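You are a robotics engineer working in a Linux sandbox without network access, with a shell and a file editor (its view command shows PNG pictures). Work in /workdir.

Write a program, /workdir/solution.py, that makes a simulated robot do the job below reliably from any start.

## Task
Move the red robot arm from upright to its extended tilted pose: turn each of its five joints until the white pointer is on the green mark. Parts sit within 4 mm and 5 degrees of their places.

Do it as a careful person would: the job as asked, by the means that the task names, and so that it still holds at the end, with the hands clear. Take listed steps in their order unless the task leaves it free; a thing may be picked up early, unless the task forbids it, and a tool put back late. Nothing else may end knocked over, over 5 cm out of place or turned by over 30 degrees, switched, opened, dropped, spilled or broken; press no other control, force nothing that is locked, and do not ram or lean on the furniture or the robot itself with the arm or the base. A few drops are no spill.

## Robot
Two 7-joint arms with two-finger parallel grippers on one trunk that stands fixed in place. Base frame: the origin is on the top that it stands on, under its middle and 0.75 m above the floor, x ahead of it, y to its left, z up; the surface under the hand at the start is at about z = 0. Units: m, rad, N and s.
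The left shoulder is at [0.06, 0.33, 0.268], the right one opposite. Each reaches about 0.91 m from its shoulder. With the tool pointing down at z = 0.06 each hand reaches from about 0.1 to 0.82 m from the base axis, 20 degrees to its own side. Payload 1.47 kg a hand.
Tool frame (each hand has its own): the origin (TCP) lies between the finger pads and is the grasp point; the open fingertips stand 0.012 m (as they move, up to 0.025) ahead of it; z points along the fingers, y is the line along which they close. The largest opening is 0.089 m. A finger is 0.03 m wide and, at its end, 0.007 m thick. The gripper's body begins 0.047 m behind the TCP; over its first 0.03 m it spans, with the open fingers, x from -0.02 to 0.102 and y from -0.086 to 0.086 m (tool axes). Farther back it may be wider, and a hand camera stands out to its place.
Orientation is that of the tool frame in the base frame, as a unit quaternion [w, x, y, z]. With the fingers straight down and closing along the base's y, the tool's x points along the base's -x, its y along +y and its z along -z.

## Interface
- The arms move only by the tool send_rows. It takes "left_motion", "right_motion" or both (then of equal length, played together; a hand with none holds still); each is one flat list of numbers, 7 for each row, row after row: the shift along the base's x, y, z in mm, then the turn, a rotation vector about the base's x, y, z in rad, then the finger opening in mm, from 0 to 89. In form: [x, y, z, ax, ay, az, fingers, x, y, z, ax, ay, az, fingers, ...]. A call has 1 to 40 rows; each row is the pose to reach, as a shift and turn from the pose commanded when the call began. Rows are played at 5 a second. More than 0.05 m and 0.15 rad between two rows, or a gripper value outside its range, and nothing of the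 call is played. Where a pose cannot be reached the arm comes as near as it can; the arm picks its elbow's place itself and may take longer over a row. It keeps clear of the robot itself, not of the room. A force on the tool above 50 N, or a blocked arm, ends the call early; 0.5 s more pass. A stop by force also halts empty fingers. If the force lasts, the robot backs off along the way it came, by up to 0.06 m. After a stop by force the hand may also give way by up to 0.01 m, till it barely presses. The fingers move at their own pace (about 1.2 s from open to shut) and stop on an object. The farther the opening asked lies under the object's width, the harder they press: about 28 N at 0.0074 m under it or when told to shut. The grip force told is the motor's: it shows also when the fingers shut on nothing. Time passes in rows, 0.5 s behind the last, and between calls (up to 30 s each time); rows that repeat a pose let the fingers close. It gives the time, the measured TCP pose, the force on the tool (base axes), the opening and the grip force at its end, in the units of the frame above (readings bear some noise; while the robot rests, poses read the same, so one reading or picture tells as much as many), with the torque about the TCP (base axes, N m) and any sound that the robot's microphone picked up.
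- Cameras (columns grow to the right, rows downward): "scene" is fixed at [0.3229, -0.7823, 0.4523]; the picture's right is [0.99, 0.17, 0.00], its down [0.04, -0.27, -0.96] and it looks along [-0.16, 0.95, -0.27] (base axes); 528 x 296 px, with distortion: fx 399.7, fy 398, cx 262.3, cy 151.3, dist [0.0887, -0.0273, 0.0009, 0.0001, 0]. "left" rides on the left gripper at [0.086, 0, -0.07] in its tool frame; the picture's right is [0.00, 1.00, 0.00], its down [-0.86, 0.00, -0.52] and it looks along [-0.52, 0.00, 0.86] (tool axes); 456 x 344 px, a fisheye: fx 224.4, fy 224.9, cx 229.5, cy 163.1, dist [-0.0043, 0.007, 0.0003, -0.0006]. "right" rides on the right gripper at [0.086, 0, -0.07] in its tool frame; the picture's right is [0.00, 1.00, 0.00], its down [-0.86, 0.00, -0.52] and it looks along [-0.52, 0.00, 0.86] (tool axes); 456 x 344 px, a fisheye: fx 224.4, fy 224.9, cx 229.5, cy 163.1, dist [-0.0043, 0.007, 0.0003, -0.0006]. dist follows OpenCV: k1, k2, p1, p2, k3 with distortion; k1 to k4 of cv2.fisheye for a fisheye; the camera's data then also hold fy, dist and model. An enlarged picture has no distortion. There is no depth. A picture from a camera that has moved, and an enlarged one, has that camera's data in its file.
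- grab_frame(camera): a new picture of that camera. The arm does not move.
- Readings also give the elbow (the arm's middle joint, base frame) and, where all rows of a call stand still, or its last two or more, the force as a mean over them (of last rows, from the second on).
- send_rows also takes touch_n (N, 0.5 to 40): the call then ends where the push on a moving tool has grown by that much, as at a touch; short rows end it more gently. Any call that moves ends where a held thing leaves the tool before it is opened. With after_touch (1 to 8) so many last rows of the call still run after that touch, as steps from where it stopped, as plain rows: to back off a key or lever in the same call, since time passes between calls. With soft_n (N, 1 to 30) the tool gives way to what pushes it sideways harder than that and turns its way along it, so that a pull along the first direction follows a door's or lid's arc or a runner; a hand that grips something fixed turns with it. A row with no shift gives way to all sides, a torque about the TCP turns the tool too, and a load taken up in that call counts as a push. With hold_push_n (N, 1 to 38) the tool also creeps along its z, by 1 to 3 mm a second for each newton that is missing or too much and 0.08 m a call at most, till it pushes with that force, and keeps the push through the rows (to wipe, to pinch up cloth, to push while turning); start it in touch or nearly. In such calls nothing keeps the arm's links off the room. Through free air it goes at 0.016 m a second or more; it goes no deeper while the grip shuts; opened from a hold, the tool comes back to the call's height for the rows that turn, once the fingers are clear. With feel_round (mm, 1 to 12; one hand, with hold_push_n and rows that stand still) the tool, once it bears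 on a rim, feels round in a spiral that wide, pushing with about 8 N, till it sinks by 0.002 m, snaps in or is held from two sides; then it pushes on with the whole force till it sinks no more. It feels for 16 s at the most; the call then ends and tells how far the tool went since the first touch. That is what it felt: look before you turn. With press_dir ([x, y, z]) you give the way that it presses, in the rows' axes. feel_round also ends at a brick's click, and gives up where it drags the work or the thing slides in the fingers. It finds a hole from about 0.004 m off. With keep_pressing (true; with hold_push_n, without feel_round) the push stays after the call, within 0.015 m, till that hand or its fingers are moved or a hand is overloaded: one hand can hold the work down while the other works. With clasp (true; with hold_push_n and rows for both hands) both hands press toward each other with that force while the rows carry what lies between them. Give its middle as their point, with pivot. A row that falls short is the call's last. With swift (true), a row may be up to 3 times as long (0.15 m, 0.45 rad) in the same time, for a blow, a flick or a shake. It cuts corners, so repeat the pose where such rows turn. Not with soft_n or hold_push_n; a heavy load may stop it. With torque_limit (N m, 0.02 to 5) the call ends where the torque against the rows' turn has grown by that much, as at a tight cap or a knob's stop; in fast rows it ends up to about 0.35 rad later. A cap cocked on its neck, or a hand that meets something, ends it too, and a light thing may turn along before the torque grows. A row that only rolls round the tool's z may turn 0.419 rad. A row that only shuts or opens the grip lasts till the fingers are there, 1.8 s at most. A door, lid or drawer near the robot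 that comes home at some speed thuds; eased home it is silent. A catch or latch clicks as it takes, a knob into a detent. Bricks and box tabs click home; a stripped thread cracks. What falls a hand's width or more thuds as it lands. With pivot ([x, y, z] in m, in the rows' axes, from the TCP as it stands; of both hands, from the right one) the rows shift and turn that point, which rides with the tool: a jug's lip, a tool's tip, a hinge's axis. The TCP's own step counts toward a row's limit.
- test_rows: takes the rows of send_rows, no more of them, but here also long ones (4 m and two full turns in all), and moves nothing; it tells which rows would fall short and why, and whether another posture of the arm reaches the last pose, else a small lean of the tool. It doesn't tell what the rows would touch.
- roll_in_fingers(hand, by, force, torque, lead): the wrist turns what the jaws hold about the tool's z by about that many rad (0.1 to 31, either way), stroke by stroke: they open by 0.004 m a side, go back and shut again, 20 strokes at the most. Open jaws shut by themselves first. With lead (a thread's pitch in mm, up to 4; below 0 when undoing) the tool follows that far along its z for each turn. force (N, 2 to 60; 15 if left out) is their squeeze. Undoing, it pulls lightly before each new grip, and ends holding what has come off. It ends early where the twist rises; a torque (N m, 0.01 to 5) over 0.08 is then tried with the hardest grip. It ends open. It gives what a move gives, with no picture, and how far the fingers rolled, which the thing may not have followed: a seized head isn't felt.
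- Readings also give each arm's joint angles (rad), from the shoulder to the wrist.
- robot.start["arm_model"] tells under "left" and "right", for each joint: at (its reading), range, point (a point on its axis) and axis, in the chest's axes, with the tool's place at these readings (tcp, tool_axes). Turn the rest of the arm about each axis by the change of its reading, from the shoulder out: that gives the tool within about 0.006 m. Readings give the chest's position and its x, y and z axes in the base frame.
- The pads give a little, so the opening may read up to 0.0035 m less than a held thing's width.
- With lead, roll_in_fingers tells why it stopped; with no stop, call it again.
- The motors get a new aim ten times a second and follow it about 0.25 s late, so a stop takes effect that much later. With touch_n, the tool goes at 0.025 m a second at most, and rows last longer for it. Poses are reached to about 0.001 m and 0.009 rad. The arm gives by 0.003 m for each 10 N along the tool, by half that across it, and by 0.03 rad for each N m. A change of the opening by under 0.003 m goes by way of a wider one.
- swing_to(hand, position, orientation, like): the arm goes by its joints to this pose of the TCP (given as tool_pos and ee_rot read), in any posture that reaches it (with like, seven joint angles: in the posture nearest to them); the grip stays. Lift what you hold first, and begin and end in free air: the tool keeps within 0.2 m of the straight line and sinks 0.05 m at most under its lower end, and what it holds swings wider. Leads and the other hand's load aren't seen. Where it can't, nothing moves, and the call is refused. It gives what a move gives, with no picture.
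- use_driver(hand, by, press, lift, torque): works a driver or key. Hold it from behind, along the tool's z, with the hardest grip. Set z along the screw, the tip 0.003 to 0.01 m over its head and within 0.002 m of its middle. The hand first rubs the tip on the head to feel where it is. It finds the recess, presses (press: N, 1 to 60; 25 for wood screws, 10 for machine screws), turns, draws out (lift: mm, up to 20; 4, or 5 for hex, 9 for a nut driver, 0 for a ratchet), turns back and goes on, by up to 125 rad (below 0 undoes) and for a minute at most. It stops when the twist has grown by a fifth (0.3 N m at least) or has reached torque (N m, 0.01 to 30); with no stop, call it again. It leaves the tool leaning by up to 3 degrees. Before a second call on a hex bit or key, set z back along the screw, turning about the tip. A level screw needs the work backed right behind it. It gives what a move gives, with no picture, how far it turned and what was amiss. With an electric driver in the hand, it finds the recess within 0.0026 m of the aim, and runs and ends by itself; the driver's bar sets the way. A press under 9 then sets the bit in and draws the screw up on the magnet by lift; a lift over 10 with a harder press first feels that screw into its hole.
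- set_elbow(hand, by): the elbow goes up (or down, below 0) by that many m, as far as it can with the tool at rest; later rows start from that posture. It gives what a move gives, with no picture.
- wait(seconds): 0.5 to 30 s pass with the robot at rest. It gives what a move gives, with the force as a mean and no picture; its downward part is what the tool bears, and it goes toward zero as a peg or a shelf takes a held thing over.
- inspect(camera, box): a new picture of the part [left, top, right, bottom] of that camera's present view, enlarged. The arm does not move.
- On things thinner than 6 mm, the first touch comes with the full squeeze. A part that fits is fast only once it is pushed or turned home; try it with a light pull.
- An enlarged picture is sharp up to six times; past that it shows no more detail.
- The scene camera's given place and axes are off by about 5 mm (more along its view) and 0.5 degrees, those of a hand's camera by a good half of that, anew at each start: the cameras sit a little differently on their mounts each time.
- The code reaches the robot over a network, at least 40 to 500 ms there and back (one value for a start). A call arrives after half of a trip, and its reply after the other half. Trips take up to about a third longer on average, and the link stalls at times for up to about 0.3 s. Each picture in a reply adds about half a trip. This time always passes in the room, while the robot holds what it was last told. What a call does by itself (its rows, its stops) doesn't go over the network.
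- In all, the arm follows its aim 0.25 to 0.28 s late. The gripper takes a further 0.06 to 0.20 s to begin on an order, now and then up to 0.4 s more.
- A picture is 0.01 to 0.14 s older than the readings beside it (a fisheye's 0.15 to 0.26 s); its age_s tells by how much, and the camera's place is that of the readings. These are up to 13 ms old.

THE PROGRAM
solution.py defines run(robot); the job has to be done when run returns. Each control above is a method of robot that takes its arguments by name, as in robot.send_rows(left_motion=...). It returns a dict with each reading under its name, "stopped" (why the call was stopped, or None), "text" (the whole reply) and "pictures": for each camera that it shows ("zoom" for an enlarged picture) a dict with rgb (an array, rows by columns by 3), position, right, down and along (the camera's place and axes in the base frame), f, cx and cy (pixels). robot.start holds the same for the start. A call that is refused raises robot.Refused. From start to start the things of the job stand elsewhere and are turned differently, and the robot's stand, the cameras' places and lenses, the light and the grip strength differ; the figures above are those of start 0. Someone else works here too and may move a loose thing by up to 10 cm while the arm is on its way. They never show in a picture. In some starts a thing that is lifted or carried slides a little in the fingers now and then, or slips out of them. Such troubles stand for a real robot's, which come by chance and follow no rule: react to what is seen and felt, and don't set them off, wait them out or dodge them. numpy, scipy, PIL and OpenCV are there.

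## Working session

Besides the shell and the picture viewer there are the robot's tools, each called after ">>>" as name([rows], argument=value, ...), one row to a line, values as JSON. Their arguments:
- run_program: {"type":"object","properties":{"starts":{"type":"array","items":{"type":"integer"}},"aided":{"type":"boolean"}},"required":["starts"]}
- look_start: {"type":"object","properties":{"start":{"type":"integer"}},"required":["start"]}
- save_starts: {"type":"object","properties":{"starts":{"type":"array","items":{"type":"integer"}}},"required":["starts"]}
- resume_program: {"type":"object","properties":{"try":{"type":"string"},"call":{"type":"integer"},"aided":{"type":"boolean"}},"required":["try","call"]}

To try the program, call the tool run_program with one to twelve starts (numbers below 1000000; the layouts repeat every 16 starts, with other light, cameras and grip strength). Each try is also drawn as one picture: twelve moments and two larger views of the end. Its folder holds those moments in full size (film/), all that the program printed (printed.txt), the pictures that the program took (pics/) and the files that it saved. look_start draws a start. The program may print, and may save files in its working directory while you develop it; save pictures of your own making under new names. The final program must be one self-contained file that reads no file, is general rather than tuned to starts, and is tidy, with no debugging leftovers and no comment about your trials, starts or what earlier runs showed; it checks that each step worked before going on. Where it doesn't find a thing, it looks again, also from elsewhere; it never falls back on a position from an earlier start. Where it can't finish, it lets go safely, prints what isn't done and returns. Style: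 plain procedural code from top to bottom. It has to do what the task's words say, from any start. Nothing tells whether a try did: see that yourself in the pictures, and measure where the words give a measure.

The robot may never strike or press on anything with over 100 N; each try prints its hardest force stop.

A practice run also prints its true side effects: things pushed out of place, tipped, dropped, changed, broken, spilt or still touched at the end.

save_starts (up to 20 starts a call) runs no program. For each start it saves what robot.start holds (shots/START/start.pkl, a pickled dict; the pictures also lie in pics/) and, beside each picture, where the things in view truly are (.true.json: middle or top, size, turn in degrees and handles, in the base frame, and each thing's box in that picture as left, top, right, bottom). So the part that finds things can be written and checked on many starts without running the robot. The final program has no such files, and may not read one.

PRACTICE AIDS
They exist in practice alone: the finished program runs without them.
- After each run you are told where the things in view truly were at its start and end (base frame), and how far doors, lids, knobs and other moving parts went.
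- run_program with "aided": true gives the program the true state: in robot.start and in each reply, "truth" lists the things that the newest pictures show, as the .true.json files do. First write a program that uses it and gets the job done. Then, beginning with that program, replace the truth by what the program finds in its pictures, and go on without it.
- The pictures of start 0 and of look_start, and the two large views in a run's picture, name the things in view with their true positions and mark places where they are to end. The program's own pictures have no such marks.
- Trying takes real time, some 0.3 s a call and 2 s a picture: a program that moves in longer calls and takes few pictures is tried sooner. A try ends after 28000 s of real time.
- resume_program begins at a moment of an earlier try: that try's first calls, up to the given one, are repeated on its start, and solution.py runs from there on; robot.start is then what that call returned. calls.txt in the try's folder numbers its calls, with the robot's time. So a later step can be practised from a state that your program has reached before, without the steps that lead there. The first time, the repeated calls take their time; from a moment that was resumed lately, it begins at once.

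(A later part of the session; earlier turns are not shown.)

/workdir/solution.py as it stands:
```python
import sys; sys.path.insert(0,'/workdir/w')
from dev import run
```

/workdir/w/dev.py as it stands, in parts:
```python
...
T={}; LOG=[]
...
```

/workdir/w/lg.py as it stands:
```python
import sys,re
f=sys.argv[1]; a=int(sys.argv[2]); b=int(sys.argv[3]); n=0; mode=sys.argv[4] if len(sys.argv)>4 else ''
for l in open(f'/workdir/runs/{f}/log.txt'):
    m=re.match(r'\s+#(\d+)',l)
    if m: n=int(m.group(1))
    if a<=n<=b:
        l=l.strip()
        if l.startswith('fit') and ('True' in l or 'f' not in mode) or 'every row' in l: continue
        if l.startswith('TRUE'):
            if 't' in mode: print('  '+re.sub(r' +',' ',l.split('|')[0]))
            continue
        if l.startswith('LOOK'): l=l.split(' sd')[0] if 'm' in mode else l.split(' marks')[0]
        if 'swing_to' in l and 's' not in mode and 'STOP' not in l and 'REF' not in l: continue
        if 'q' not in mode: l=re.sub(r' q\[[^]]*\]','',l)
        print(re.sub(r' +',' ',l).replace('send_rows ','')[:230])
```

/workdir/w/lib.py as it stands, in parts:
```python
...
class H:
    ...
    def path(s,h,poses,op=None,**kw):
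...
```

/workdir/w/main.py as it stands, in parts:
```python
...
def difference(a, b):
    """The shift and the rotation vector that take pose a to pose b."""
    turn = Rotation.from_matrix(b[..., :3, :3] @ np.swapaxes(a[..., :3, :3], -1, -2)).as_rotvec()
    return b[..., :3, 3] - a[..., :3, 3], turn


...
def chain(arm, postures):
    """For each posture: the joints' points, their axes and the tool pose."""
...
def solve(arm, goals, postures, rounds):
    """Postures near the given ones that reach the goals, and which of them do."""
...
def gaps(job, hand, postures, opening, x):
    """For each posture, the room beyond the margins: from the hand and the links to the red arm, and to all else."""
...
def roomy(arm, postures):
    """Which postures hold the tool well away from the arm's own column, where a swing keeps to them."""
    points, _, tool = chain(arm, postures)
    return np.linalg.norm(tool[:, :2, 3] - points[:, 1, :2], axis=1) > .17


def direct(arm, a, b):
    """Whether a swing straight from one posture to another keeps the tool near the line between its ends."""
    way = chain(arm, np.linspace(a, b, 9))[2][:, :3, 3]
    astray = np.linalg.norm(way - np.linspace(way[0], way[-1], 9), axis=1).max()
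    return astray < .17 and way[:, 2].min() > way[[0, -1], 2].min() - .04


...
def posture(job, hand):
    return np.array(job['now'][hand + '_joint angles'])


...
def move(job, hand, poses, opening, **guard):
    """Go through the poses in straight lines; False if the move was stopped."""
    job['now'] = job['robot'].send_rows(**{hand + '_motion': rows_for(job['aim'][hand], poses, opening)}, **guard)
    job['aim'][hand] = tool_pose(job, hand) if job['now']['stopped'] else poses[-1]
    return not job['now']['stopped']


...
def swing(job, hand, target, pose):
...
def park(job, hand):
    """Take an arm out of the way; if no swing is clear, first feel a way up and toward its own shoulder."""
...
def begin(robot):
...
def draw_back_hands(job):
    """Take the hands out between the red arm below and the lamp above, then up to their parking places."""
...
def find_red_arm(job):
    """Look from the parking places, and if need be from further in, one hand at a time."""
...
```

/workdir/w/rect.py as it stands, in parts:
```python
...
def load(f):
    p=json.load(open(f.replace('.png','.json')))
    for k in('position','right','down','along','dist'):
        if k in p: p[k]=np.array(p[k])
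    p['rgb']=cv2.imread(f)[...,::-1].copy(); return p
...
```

```bash
cd /workdir; python w/lg.py 014_start44 125 146 sq; echo; python w/lg.py 014_start35 170 181 sq; echo; python w/lg.py 014_start31 160 170 sq
```

```text
#131 t196 right [0.1388, -0.1514, 0.2648] F[0.2, -0.3, 0.1] open 0.0698 q[ 0.7 0.1 -0.2 2.3 0.5 2.2 1.8] rows 1
#132 t199 right [0.0848, -0.1593, 0.2612] F[0.0, -0.1, 0.3] open 0.0698 q[ 0.7 -0. -0.1 2.5 0.5 2.1 1.9] rows 3
#133 t201 right [0.0851, -0.1593, 0.2607] F[0.4, 0.7, -0.1] open 0.0439 q[ 0.7 -0. -0.1 2.5 0.5 2.1 1.9] rows 1
#134 t204 right [0.1006, -0.1335, 0.211] F[-0.2, -2.0, -0.6] open 0.0439 q[ 0.8 -0.3 -0.2 2.6 0.6 1.7 1.1] rows 14
#135 t206 right [0.1004, -0.1334, 0.2107] F[-0.8, 0.3, -0.1] open 0.0701 q[ 0.8 -0.3 -0.2 2.6 0.6 1.7 1.1] rows 1
#136 t209 right [0.1545, -0.137, 0.2396] F[0.3, 0.4, 0.6] open 0.0701 q[ 0.7 -0.2 -0.2 2.4 0.5 1.9 1.1] rows 3
LOOK True b [165.6 14.3 15.9] tilt [ 0.4 -4.2] yaw 248.0 q [ 0.4 -1.1 -1.2 -54.4 91.1]
TURNED 3 True [ -0.9 -33.4 51.2 -0.6 -0.6]
TURN 1 error -33.4
#142 t218 swing_to right [0.2456, 0.0335, 0.2635] F[-7.8, -7.6, -6.3] open 0.0722 q[ 0.8 -0.6 -0. 2.8 1.7 0.8 0.9] like-miss 2.10 STOP stopped (right hand): the force on the tool passed its limit at 50 N (the readings are from aft
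care 0.8
#143 t219 swing_to right [0.2495, -0.0134, 0.2807] F[-0.5, 0.4, 0.0] open 0.07 q[ 0.7 -0.8 -0.1 2.9 1.5 0.9 1.1] like-miss 0.01
#144 t222 swing_to right [0.2497, -0.3838, 0.4702] F[-0.4, -0.7, -0.2] open 0.07 q[ 1. -1.1 -0.5 1.9 -0.3 2.1 2.1] like-miss 0.11
#145 t224 swing_to left [0.1261, 0.0139, 0.3368] F[0.1, -0.3, 0.3] open 0.0699 q[ 1. -0.6 0.3 2.2 0.1 1.5 0.9] like-miss 0.03
LOOK False b [165.6 14.3 15.9] tilt [ 0.4 -4.2] yaw 248.0 q [ 0.4 -1.1 -1.2 -54.4 91.1]

#170 t292 left [0.2967, 0.1916, 0.2749] F[-0.1, -1.0, -7.6] open 0.0182 q[ 0.9 -0.8 -0. 2.6 -0.4 1.3 1.6] rows 14
#171 t295 left [0.2971, 0.1914, 0.2748] F[-0.4, 1.3, 0.2] open 0.0438 q[ 0.9 -0.8 -0. 2.6 -0.4 1.3 1.6] rows 1
#172 t298 left [0.2831, 0.1778, 0.3345] F[-0.3, -0.6, 1.1] open 0.0438 q[ 0.9 -0.8 0. 2.4 -0.3 1.5 1.6] rows 3
LOOK True b [212.3 89.5 17.1] tilt [0. 0.1] yaw 41.5 q [ -0.9 -33.8 50.3 -52.3 91.7]
TURNED 2 True [ 0.9 -0.7 0.2 -2.2 -1.2]
ORDER 3 room 194
TURN 3 error -2.2
#178 t308 swing_to left [0.19, 0.1607, 0.4038] F[-0.6, -0.2, 0.2] open 0.0438 q[-0.5 -1.4 -0. 2.6 1. 2. 0.1] like-miss 1.38
care 0.8
#179 t310 swing_to left [0.4136, 0.2626, 0.3329] F[0.4, -0.3, -0.8] open 0.0438 q[ 0.5 -0.4 -0.3 2.1 -0. 1.5 0.9] like-miss 0.04
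#180 t311 swing_to left [0.4102, 0.2607, 0.3029] F[-0.6, -0.6, -0.1] open 0.0438 q[ 0.5 -0.4 -0.3 2.2 -0. 1.4 0.9] like-miss 0.05
LOOK True b [212.2 89.4 17. ] tilt [0. 0.1] yaw 41.5 q [ -1. -33.7 50.3 -52.3 91.7]

#160 t240 left [0.1173, -0.1411, 0.2733] F[0.6, -0.6, 1.2] open 0.0438 q[ 1.5 -0.1 -0.2 2.1 0.5 1.1 1.5] rows 1
#161 t243 left [0.1426, -0.1265, 0.3293] F[-0.4, 0.3, -0.2] open 0.0438 q[ 1.4 -0.1 -0.2 2. 0.5 1.2 1.6] rows 3
LOOK True b [217.9 -57.5 16.6] tilt [-0.1 -0.4] yaw 211.6 q [ -1.3 -34.2 50.9 -55.2 91.7]
TURNED 2 True [-1.7 -0.8 -0.4 0.2 -1.2]
#167 t249 swing_to left [0.1432, -0.1274, 0.3859] F[-0.1, -0.5, -0.1] open 0.0438 q[ 1.5 -0. -0.1 1.6 0. 1.6 1.9] like-miss 0.00
#168 t251 swing_to left [0.2494, 0.3839, 0.4693] F[-0.3, 0.2, -0.4] open 0.0438 q[ 0.5 -0.9 -0.5 1.9 -0.1 2. 1.7] like-miss 0.60
#169 set_elbow {'hand': 'left', 'by': -0.05750089649737139} [ 1.1 -1.1 -0.5 1.9 -0.3 2.1 2.2]
#170 t255 swing_to right [0.2047, -0.1767, 0.3479] F[-0.2, -0.1, 0.3] open 0.0886 q[ 0.8 -1. -0.3 2.5 0.2 1.6 1.7] like-miss 0.07
LOOK True b [217.8 -57.4 16.6] tilt [-0.1 -0.3] yaw 211.4 q [ -1.3 -34.1 50.6 -55. 91.7]
```

```bash
cd /workdir; grep -n "TURN" runs/014_start34/log.txt | cut -c1-100; grep -h "^LOOK" runs/014_start31/log.txt | sed 's/.*marks/marks/' | cut -c1-60 | uniq; grep -n "TURN" runs/014_start32/log.txt | cut -c1-100
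```

```text
40:TURN 4 error 91.4
57:TURNED 4 True [-44.3 -35.   50.6 -68.4  44.7]
58:TURN 4 error 44.7
76:TURNED 4 True [-44.1 -35.1  50.6 -68.9  -0.1]
77:TURN 0 error -44.1
92:TURNED 0 True [ -0.2 -34.9  50.8 -69.4  -0.1]
93:TURN 3 error -69.4
108:TURNED 3 True [  0.1 -36.1  51.4  -0.9  -0.3]
128:TURN 3 error 13.7
145:TURNED 3 True [  0.3 -36.2  51.9  -1.3  -0.5]
146:TURN 1 error -36.2
163:TURNED 1 True [ 0.3 -0.4 51.9 -1.8 -0.6]
164:TURN 2 error 51.9
181:TURNED 2 True [ 0.5 -0.2  1.9 -2.3 -0.7]
183:TURN 3 error -2.3
200:TURNED 3 True [ 0.5 -0.3  1.7  0.8 -0.8]
marks [45.  0.  0.  0.  0.] [0 0 0 0 0] sd [1.4 1.1 1.  1.2 
marks [ -4.  -35.   50.5  16.5  15. ] [2 2 2 0 0] sd [0.7 0.
marks [ -4.  -35.   50.5 -55.5  92. ] [2 2 2 1 2] sd [0.6 0.
marks [ -4.  -35.   50.5 -52.5  92. ] [2 2 2 1 2] sd [0.5 0.
marks [ -4.  -35.   50.5 -52.5  92. ] [2 2 2 1 2] sd [0.4 0.
marks [ -4.  -35.   50.5 -53.   92. ] [2 2 2 1 2] sd [0.7 0.
marks [ -4.  -35.   50.5 -53.   91.5] [2 2 2 1 2] sd [0.6 0.
marks [ -4.  -35.   50.5 -53.   90.5] [2 2 2 1 2] sd [0.8 0.
marks [ -4.  -35.   50.5 -53.   90.5] [2 2 2 1 2] sd [0.6 0.
marks [ -3.5 -35.   50.5 -53.   90.5] [2 2 2 1 2] sd [0.7 0.
marks [ -3.5 -35.   50.5 -53.   90.5] [2 2 2 1 2] sd [0.6 0.
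marks [ -3.5 -35.   50.5 -54.   90.5] [2 2 2 1 2] sd [0.4 0.
marks [ -3.  -35.   50.5 -54.5  90.5] [2 2 2 2 2] sd [0.3 0.
marks [ -3.  -35.   50.5 -55.   90.5] [2 2 2 2 2] sd [0.5 0.
marks [ -3.  -35.   50.5 -55.   90.5] [2 2 2 2 2] sd [0.4 0.
marks [ -3.  -35.   50.5 -55.   90.5] [2 2 2 2 2] sd [0.6 0.
marks [ -2.5 -35.   50.5 -55.   90.5] [2 2 2 2 2] sd [0.4 0.
37:TURN 4 error 90.5
53:TURNED 4 True [-44.9 -34.4  49.5 -71.8  45.6]
54:TURN 4 error 45.6
74:TURNED 4 True [-44.9 -34.3  49.8 -72.7  -1.2]
75:TURN 0 error -44.9
90:TURNED 0 True [ -1.  -33.8  50.1 -54.6  -1.1]
91:TURN 3 error -54.6
109:TURNED 3 True [ -1.1 -33.9  50.2  -0.4  -1.4]
117:TURN 1 error -33.9
133:TURNED 1 True [-1.   0.1 50.2  0.6 -1.8]
134:TURN 2 error 50.2
151:TURNED 2 True [-1.  -0.   2.6  0.6 -2.1]
```

```bash
cd /workdir; cp solution.py w/wrapper.py; cat > w/exp1.py <<'E'
import sys,pickle; sys.path.insert(0,'/workdir/w')
import numpy as np, main as M
def run(robot):
    job=M.begin(robot); M.draw_back_hands(job); M.find_red_arm(job)
    dice=np.random.default_rng(int(robot.start['left_tool_pos'][0]*1e4)); D=[]
    for hand in M.HANDS:
        arm=job['arms'][hand]; job['parked'].pop(hand); n=0
        while n<75:
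            a=M.posture(job,hand)
            b=np.array([.9,-.7,0,2.2,0,1.6,0])+dice.normal(0,1,7)*[.45,.45,.35,.4,.6,.45,1.6]
            b=np.clip(b,*arm['limits'].T); b=a+(b-a)*dice.choice([.3,.6,1])
            way=np.linspace(a,b,int(abs(b-a).max()/.1)+3); T=M.chain(arm,way)[2]
            g=M.gaps(job,hand,way,.089,job['x'])
            if T[-1,2,3]<.37 or (g[1:]<np.minimum(g[0]-.004,[.02,.02,.005])).any() or (g[-1]<[.02,.02,.005]).any() or not M.direct(arm,a,b) or not M.roomy(arm,b[None])[0]:
                if dice.random()>.0005: continue
                M.swing(job,hand,M.PARK,M.chain(arm,M.PARK[None])[2][0]); continue
            n+=1
            rows=[]
            for P in T[np.unique(np.linspace(0,len(T)-1,min(len(T),30)).astype(int))][1:]:
                s,t=M.difference(job['aim'][hand],P); rows+=[*map(float,s*1000),*map(float,t),89.]
            try: txt=robot.test_rows(**{hand+'_motion':rows})['text']
            except robot.Refused as e: txt='REFUSED %s'%e
            t0=job['now']['clock']; kind='rows' if n%4==0 and 'every row' in txt else 'swing'
            if kind=='swing': ok=M.swing(job,hand,b,T[-1]); mids=None
            else:
                mids=[]
                for k in range(1,len(T),8):
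                    ok=M.move(job,hand,list(T[k:k+8]),.089); mids.append((min(k+7,len(T)-1),M.posture(job,hand)))
            D.append(dict(hand=hand,a=a,b=b,txt=txt,kind=kind,ok=ok,q=M.posture(job,hand),dt=job['now']['clock']-t0,mids=mids,T=T,text=job['now']['text'][:200]))
            pickle.dump((D,job['arms']),open('D.pkl','wb'))
        M.park(job,hand)
E
echo "import sys; sys.path.insert(0,'/workdir/w'); from exp1 import run" > solution.py
```

```text
(no output)
```

>>> run_program(starts=[1], aided=true)

```text
start 1: the program ran to its end; ended at 443 s after 332 calls; force stops 0; side effects: none; picture: runs/015_start1/film.png
truly, at the start (base frame, m): robot arm middle [0.24, 0.019, 0.051], turned 165.0 degrees; gripper middle [0.397, 0.111, 0.27], turned to -0.0 degrees (shut -30.0, open 150.0); wrist middle [0.354, 0.088, 0.27], turned to -0.1 degrees (shut -90.0, open 60.0); forearm middle [0.276, 0.067, 0.271], turned to -0.4 degrees (shut -30.0, open 80.0); upper arm middle [0.24, 0.018, 0.21], turned to -0.0 degrees (shut -70.0, open 25.0); monitor middle [0.624, 0.027, 0.347], turned to 0.0 degrees (shut -12.0, open 12.0); arm turret middle [0.249, 0.003, 0.121], turned to 45.0 degrees (shut -100.0, open 100.0); upper door latch middle [0.429, -0.365, 0.184], turned to 0.0 degrees (shut 0.0, open 90.0); ctrl key middle [0.471, 0.171, 0.03], slid to -0.0 (shut 0.0, open 0.004); function key middle [0.471, 0.147, 0.03], slid to -0.0 (shut 0.0, open 0.004); alt key middle [0.471, 0.123, 0.03], slid to -0.0 (shut 0.0, open 0.004); shift key middle [0.49, 0.161, 0.032], slid to -0.0 (shut 0.0, open 0.004); letter z key middle [0.49, 0.13, 0.032], slid to -0.0 (shut 0.0, open 0.004); letter x key middle [0.49, 0.111, 0.032], slid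 to -0.0 (shut 0.0, open 0.004); caps lock key middle [0.509, 0.166, 0.033], slid to -0.0 (shut 0.0, open 0.004); letter a key middle [0.509, 0.14, 0.033], slid to -0.0 (shut 0.0, open 0.004)
truly, at the end (base frame, m): robot arm middle [0.24, 0.019, 0.051], turned 165.0 degrees; upper door latch middle [0.429, -0.365, 0.184], turned to 0.0 degrees (shut 0.0, open 90.0); gripper middle [0.397, 0.111, 0.27], turned to -0.0 degrees (shut -30.0, open 150.0); wrist middle [0.354, 0.088, 0.27], turned to -0.1 degrees (shut -90.0, open 60.0); forearm middle [0.276, 0.067, 0.271], turned to -0.4 degrees (shut -30.0, open 80.0); upper arm middle [0.24, 0.018, 0.21], turned to -0.0 degrees (shut -70.0, open 25.0)
truly, parts that move: gripper turns from -30 (shut) to 150 (open) degrees: -0 at the start, -0 to -0 on the way, -0 at the end; wrist turns from -90 (shut) to 60 (open) degrees: -0.1 at the start, -0.1 to -0.1 on the way, -0.1 at the end; forearm turns from -30 (shut) to 80 (open) degrees: -0.4 at the start, -0.4 to -0.4 on the way, -0.4 at the end; upper arm turns from -70 (shut) to 25 (open) degrees: -0 at the start, -0 to -0 on the way, -0 at the end; monitor turns from -12 (shut) to 12 (open) degrees: 0 at the start, 0 to 0 on the way, 0 at the end; arm turret turns from -100 (shut) to 100 (open) degrees: 45 at the start, 45 to 45 on the way, 45 at the end; upper door latch turns from 0 (shut) to 90 (open) degrees: 0 at the start, 0 to 0 on the way, 0 at the end; ctrl key slides from 0 (shut) to 4 (open) mm: -0 at the start, -0 to -0 on the way, -0 at the end
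```

```bash
cd /workdir; cat > w/t16.py <<'E'
import sys,pickle; sys.path.insert(0,'/workdir/w')
import numpy as np, main as M
np.set_printoptions(precision=2,suppress=True,linewidth=200)
D,arms=pickle.load(open('runs/015_start1/D.pkl','rb'))
S=[d for d in D if d['kind']=='swing']
print(len(S),np.percentile([abs(d['q']-d['b']).max() for d in S],[25,50,75,90,95]))
for d in S:
    m=abs(d['q']-d['b']).max()
    if m>.2 or 'every row' not in d['txt']: print(d['hand'][0],'%.2f'%m,d['ok'],'%.1f'%d['dt'],d['a'],'->',d['b'],'got',d['q'],d['T'][-1,:3,3],d['txt'][:230].replace('\n',' ') if 'every row' not in d['txt'] else '')
print('rows')
for d in D:
    if d['kind']=='rows':
        q=d['a'][None]; arm=arms[d['hand']]
        for P in d['T'][1:]: q=M.solve(arm,P[None],q,2)[0]
        el=M.chain(arm,np.array([d['q'],d['b'],q[0]]))[0][:,3]
        print(d['hand'][0],'%.1f'%d['dt'],'len %.1f'%abs(d['a']-d['b']).max(),'vs plan %.2f'%abs(d['q']-d['b']).max(),'vs minnorm %.2f'%abs(d['q']-q[0]).max(),'elbow mm %.0f %.0f'%tuple(1000*np.linalg.norm(el[1:]-el[0],axis=1)),end=' | ')
E
python w/t16.py
```

```text
114 [0.01 0.03 0.05 0.09 0.92]
l 3.27 True 6.7 [ 0.74 -0.56  0.02  1.99 -0.01  1.82  1.46] -> [ 1.   -1.04  0.03  2.05 -0.61  1.5   0.9 ] got [ 0.74 -0.52  0.13  1.5   2.66 -1.47 -2.35] [0.28 0.22 0.6 ] 
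l 0.01 True 6.2 [ 0.83 -1.1  -0.05  2.04 -0.32  1.69  1.61] -> [ 1.2  -0.77  0.06  2.04 -0.16  1.92 -2.95] got [ 1.21 -0.77  0.06  2.04 -0.16  1.92 -2.95] [0.16 0.15 0.44] left hand would fall short: row 18, 19, 20, 21, 22 (row 18: the arm would meet the robot's body; short by 0.001 m and 0.698 rad; another posture of the arm reaches the last pose)
l 0.01 True 4.9 [ 1.06 -0.74 -0.1   1.94  0.28  1.92 -2.64] -> [ 0.76 -1.01  0.16  2.22 -0.33  1.82  0.72] got [ 0.75 -1.01  0.16  2.22 -0.33  1.82  0.71] [0.22 0.24 0.45] left hand would fall short: row 25, 26, 27, 28, 29 (row 25: the arm would meet the robot's body; short by 0.002 m and 1.117 rad; another posture of the arm reaches the last pose)
l 0.68 False 0.0 [ 1.29 -0.37 -0.22  1.73  0.26  1.7   0.1 ] -> [ 0.61 -0.88  0.05  1.63  0.67  1.5   0.28] got [ 1.29 -0.37 -0.22  1.73  0.26  1.7   0.1 ] [0.11 0.08 0.73] 
l 0.92 True 5.0 [ 0.46 -0.71  0.18  2.23 -0.12  1.33 -0.77] -> [ 0.84 -1.26  0.64  2.25  0.07  1.39  2.04] got [ 1.76 -0.79  0.36  2.21 -0.58  1.61  2.72] [0.03 0.06 0.46] 
l 1.86 False 0.0 [ 1.3  -0.86 -0.03  1.83  0.5   1.57  0.97] -> [ 1.31 -1.66  0.14  1.36  0.05  1.55  2.83] got [ 1.3  -0.86 -0.03  1.83  0.5   1.57  0.97] [-0.09  0.56  0.74] 
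l 2.61 True 4.7 [ 1.4  -0.61 -0.28  1.92 -0.06  1.69  0.01] -> [ 0.86 -1.25  0.29  2.38 -0.66  0.73 -0.34] got [ 1.6  -0.56  0.32  1.93  1.82 -1.42 -2.95] [0.18 0.09 0.65] 
r 0.93 True 3.1 [ 0.65 -0.75  0.1   2.35 -0.77  1.83  0.13] -> [ 1.57 -1.13  0.24  2.28 -0.36  1.24  0.3 ] got [ 2.51 -1.01  0.01  2.2  -0.93  1.72  0.8 ] [ 0.05 -0.07  0.54] 
r 2.27 True 5.2 [ 1.14 -0.63  0.22  1.71  0.24  1.64  0.61] -> [ 1.27 -0.81  0.43  1.98 -0.72  1.03 -1.08] got [-0.11 -0.91  0.53  1.25 -2.47 -1.24  1.14] [0.05 0.02 0.67] 
r 0.05 True 5.0 [ 0.35 -0.98  0.19  2.03 -0.35  1.24 -2.81] -> [ 1.07 -0.84 -0.3   2.37  0.31  1.39  0.76] got [ 1.02 -0.83 -0.27  2.37  0.34  1.41  0.74] [ 0.21 -0.08  0.39] right hand would fall short: row 26, 27, 28, 29 (row 26: joint 1, 7 at its end (1 is at the shoulder); short by 0.004 m and 1.641 rad; another posture of the arm reaches the last pose)
r 2.04 True 3.7 [ 1.16 -0.58  0.03  2.18  0.74  1.3   1.44] -> [ 0.89 -1.1   0.1   2.33  0.49  0.64  1.57] got [ 2.08 -0.75 -0.13  1.79  2.21 -1.05 -0.46] [ 0.19 -0.03  0.64] 
rows
l 15.7 len 0.9 vs plan 0.43 vs minnorm 2.03 elbow mm 55 163 | l 4.0 len 0.5 vs plan 0.04 vs minnorm 0.00 elbow mm 11 1 | l 3.3 len 0.4 vs plan 0.27 vs minnorm 0.01 elbow mm 48 1 | l 4.0 len 0.8 vs plan 0.50 vs minnorm 0.01 elbow mm 96 2 | l 7.1 len 1.3 vs plan 0.42 vs minnorm 0.00 elbow mm 106 1 | l 1.9 len 0.4 vs plan 0.01 vs minnorm 0.02 elbow mm 2 4 | l 5.2 len 0.7 vs plan 0.07 vs minnorm 0.00 elbow mm 18 2 | l 1.6 len 0.3 vs plan 0.01 vs minnorm 0.01 elbow mm 3 3 | l 5.6 len 1.6 vs plan 0.08 vs minnorm 0.00 elbow mm 19 1 | l 3.8 len 0.8 vs plan 0.30 vs minnorm 0.01 elbow mm 64 0 | l 6.8 len 1.2 vs plan 0.65 vs minnorm 0.01 elbow mm 166 2 | l 4.4 len 0.6 vs plan 0.11 vs minnorm 0.01 elbow mm 18 2 | l 2.3 len 0.6 vs plan 0.52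 vs minnorm 0.00 elbow mm 128 1 | l 3.2 len 0.5 vs plan 0.11 vs minnorm 0.01 elbow mm 10 1 | l 4.1 len 1.0 vs plan 0.30 vs minnorm 0.00 elbow mm 69 1 | l 3.2 len 0.7 vs plan 0.36 vs minnorm 0.01 elbow mm 63 1 | l 5.6 len 1.6 vs plan 0.70 vs minnorm 0.02 elbow mm 100 5 | l 4.7 len 1.3 vs plan 0.67 vs minnorm 0.01 elbow mm 99 1 | r 5.1 len 0.8 vs plan 0.36 vs minnorm 0.01 elbow mm 73 1 | r 7.5 len 1.3 vs plan 0.68 vs minnorm 0.01 elbow mm 162 2 | r 3.3 len 0.4 vs plan 0.19 vs minnorm 0.01 elbow mm 34 3 | r 6.7 len 1.1 vs plan 0.31 vs minnorm 0.02 elbow mm 46 2 | r 2.8 len 0.3 vs plan 0.04 vs minnorm 0.02 elbow mm 6 3 | r 2.4 len 0.6 vs plan 0.19 vs minnorm 0.02 elbow mm 45 4 | r 4.0 len 0.7 vs plan 0.48 vs minnorm 0.01 elbow mm 111 1 | r 1.9 len 0.3 vs plan 0.15 vs minnorm 0.01 elbow mm 29 1 | r 4.7 len 1.4 vs plan 0.41 vs minnorm 0.00 elbow mm 96 2 | r 2.2 len 0.5 vs plan 0.08 vs minnorm 0.01 elbow mm 19 3 | r 2.5 len 0.6 vs plan 1.05 vs minnorm 1.26 elbow mm 195 243 | r 4.5 len 0.8 vs plan 0.65 vs minnorm 0.04 elbow mm 61 4 | r 1.5 len 0.1 vs plan 0.15 vs minnorm 0.00 elbow mm 42 1 | r 1.8 len 0.3 vs plan 0.25 vs minnorm 0.01 elbow mm 62 0 | r 4.0 len 1.0 vs plan 0.42 vs minnorm 0.00 elbow mm 85 1 | r 3.7 len 0.6 vs plan 0.09 vs minnorm 0.01 elbow mm 20 2 | r 2.5 len 0.7 vs plan 0.13 vs minnorm 0.01 elbow mm 26 2 | r 6.3 len 1.8 vs plan 0.49 vs minnorm 0.01 elbow mm 110 3 | 
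```

```bash
cd /workdir; cat >> w/t16.py <<'E'
print()
for d in D:
    if d['kind']=='rows':
        q=d['a'][None]; arm=arms[d['hand']]; Q=[q[0]]
        for P in d['T'][1:]: q=M.solve(arm,P[None],q,2)[0]; Q.append(q[0])
        if abs(d['q']-q[0]).max()>.2: print('A',d['a'],'->',d['b'],[(k,m,Q[k]) for k,m in d['mids']],d['T'][[0,-1],:3,3],d['text'][:0])
print(arms['left']['limits'].T)
E
python w/t16.py | tail -7
```

```text
l 15.7 len 0.9 vs plan 0.43 vs minnorm 2.03 elbow mm 55 163 | l 4.0 len 0.5 vs plan 0.04 vs minnorm 0.00 elbow mm 11 1 | l 3.3 len 0.4 vs plan 0.27 vs minnorm 0.01 elbow mm 48 1 | l 4.0 len 0.8 vs plan 0.50 vs minnorm 0.01 elbow mm 96 2 | l 7.1 len 1.3 vs plan 0.42 vs minnorm 0.00 elbow mm 106 1 | l 1.9 len 0.4 vs plan 0.01 vs minnorm 0.02 elbow mm 2 4 | l 5.2 len 0.7 vs plan 0.07 vs minnorm 0.00 elbow mm 18 2 | l 1.6 len 0.3 vs plan 0.01 vs minnorm 0.01 elbow mm 3 3 | l 5.6 len 1.6 vs plan 0.08 vs minnorm 0.00 elbow mm 19 1 | l 3.8 len 0.8 vs plan 0.30 vs minnorm 0.01 elbow mm 64 0 | l 6.8 len 1.2 vs plan 0.65 vs minnorm 0.01 elbow mm 166 2 | l 4.4 len 0.6 vs plan 0.11 vs minnorm 0.01 elbow mm 18 2 | l 2.3 len 0.6 vs plan 0.52 vs minnorm 0.00 elbow mm 128 1 | l 3.2 len 0.5 vs plan 0.11 vs minnorm 0.01 elbow mm 10 1 | l 4.1 len 1.0 vs plan 0.30 vs minnorm 0.00 elbow mm 69 1 | l 3.2 len 0.7 vs plan 0.36 vs minnorm 0.01 elbow mm 63 1 | l 5.6 len 1.6 vs plan 0.70 vs minnorm 0.02 elbow mm 100 5 | l 4.7 len 1.3 vs plan 0.67 vs minnorm 0.01 elbow mm 99 1 | r 5.1 len 0.8 vs plan 0.36 vs minnorm 0.01 elbow mm 73 1 | r 7.5 len 1.3 vs plan 0.68 vs minnorm 0.01 elbow mm 162 2 | r 3.3 len 0.4 vs plan 0.19 vs minnorm 0.01 elbow mm 34 3 | r 6.7 len 1.1 vs plan 0.31 vs minnorm 0.02 elbow mm 46 2 | r 2.8 len 0.3 vs plan 0.04 vs minnorm 0.02 elbow mm 6 3 | r 2.4 len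 0.6 vs plan 0.19 vs minnorm 0.02 elbow mm 45 4 | r 4.0 len 0.7 vs plan 0.48 vs minnorm 0.01 elbow mm 111 1 | r 1.9 len 0.3 vs plan 0.15 vs minnorm 0.01 elbow mm 29 1 | r 4.7 len 1.4 vs plan 0.41 vs minnorm 0.00 elbow mm 96 2 | r 2.2 len 0.5 vs plan 0.08 vs minnorm 0.01 elbow mm 19 3 | r 2.5 len 0.6 vs plan 1.05 vs minnorm 1.26 elbow mm 195 243 | r 4.5 len 0.8 vs plan 0.65 vs minnorm 0.04 elbow mm 61 4 | r 1.5 len 0.1 vs plan 0.15 vs minnorm 0.00 elbow mm 42 1 | r 1.8 len 0.3 vs plan 0.25 vs minnorm 0.01 elbow mm 62 0 | r 4.0 len 1.0 vs plan 0.42 vs minnorm 0.00 elbow mm 85 1 | r 3.7 len 0.6 vs plan 0.09 vs minnorm 0.01 elbow mm 20 2 | r 2.5 len 0.7 vs plan 0.13 vs minnorm 0.01 elbow mm 26 2 | r 6.3 len 1.8 vs plan 0.49 vs minnorm 0.01 elbow mm 110 3 | 
A [ 0.74 -0.52  0.13  1.5   2.66 -1.47 -2.35] -> [ 0.62 -0.9   0.19  1.63  1.98 -0.86 -1.44] [(8, array([ 0.43, -0.81,  0.15,  1.55,  2.43, -0.92, -1.86]), array([-0.37, -1.25,  0.09,  2.18,  0.61,  0.59,  0.32])), (11, array([ 0.33, -0.92,  0.12,  1.56,  2.41, -0.68, -1.71]), array([-0.3 , -1.22,  0.05,  2.15,  0.74,  0.32,  0.32]))] [[0.28 0.22 0.6 ]
 [0.24 0.35 0.84]] 
A [ 0.04 -0.79  0.35  1.66 -1.82 -0.37  1.03] -> [ 0.33 -0.85  0.32  1.9  -1.44  0.27  0.53] [(8, array([-0.64, -1.03,  0.29,  1.58, -1.85, -0.57,  1.58]), array([ 0.63, -0.79,  0.26,  1.89, -1.63,  0.48,  0.54]))] [[ 0.2   0.03  0.83]
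 [ 0.25 -0.04  0.84]] 
[[-2.95 -1.92 -2.95  0.5  -2.95  0.3  -2.95]
 [ 2.95  1.96  2.95  2.95  2.95  2.8   2.95]]
```

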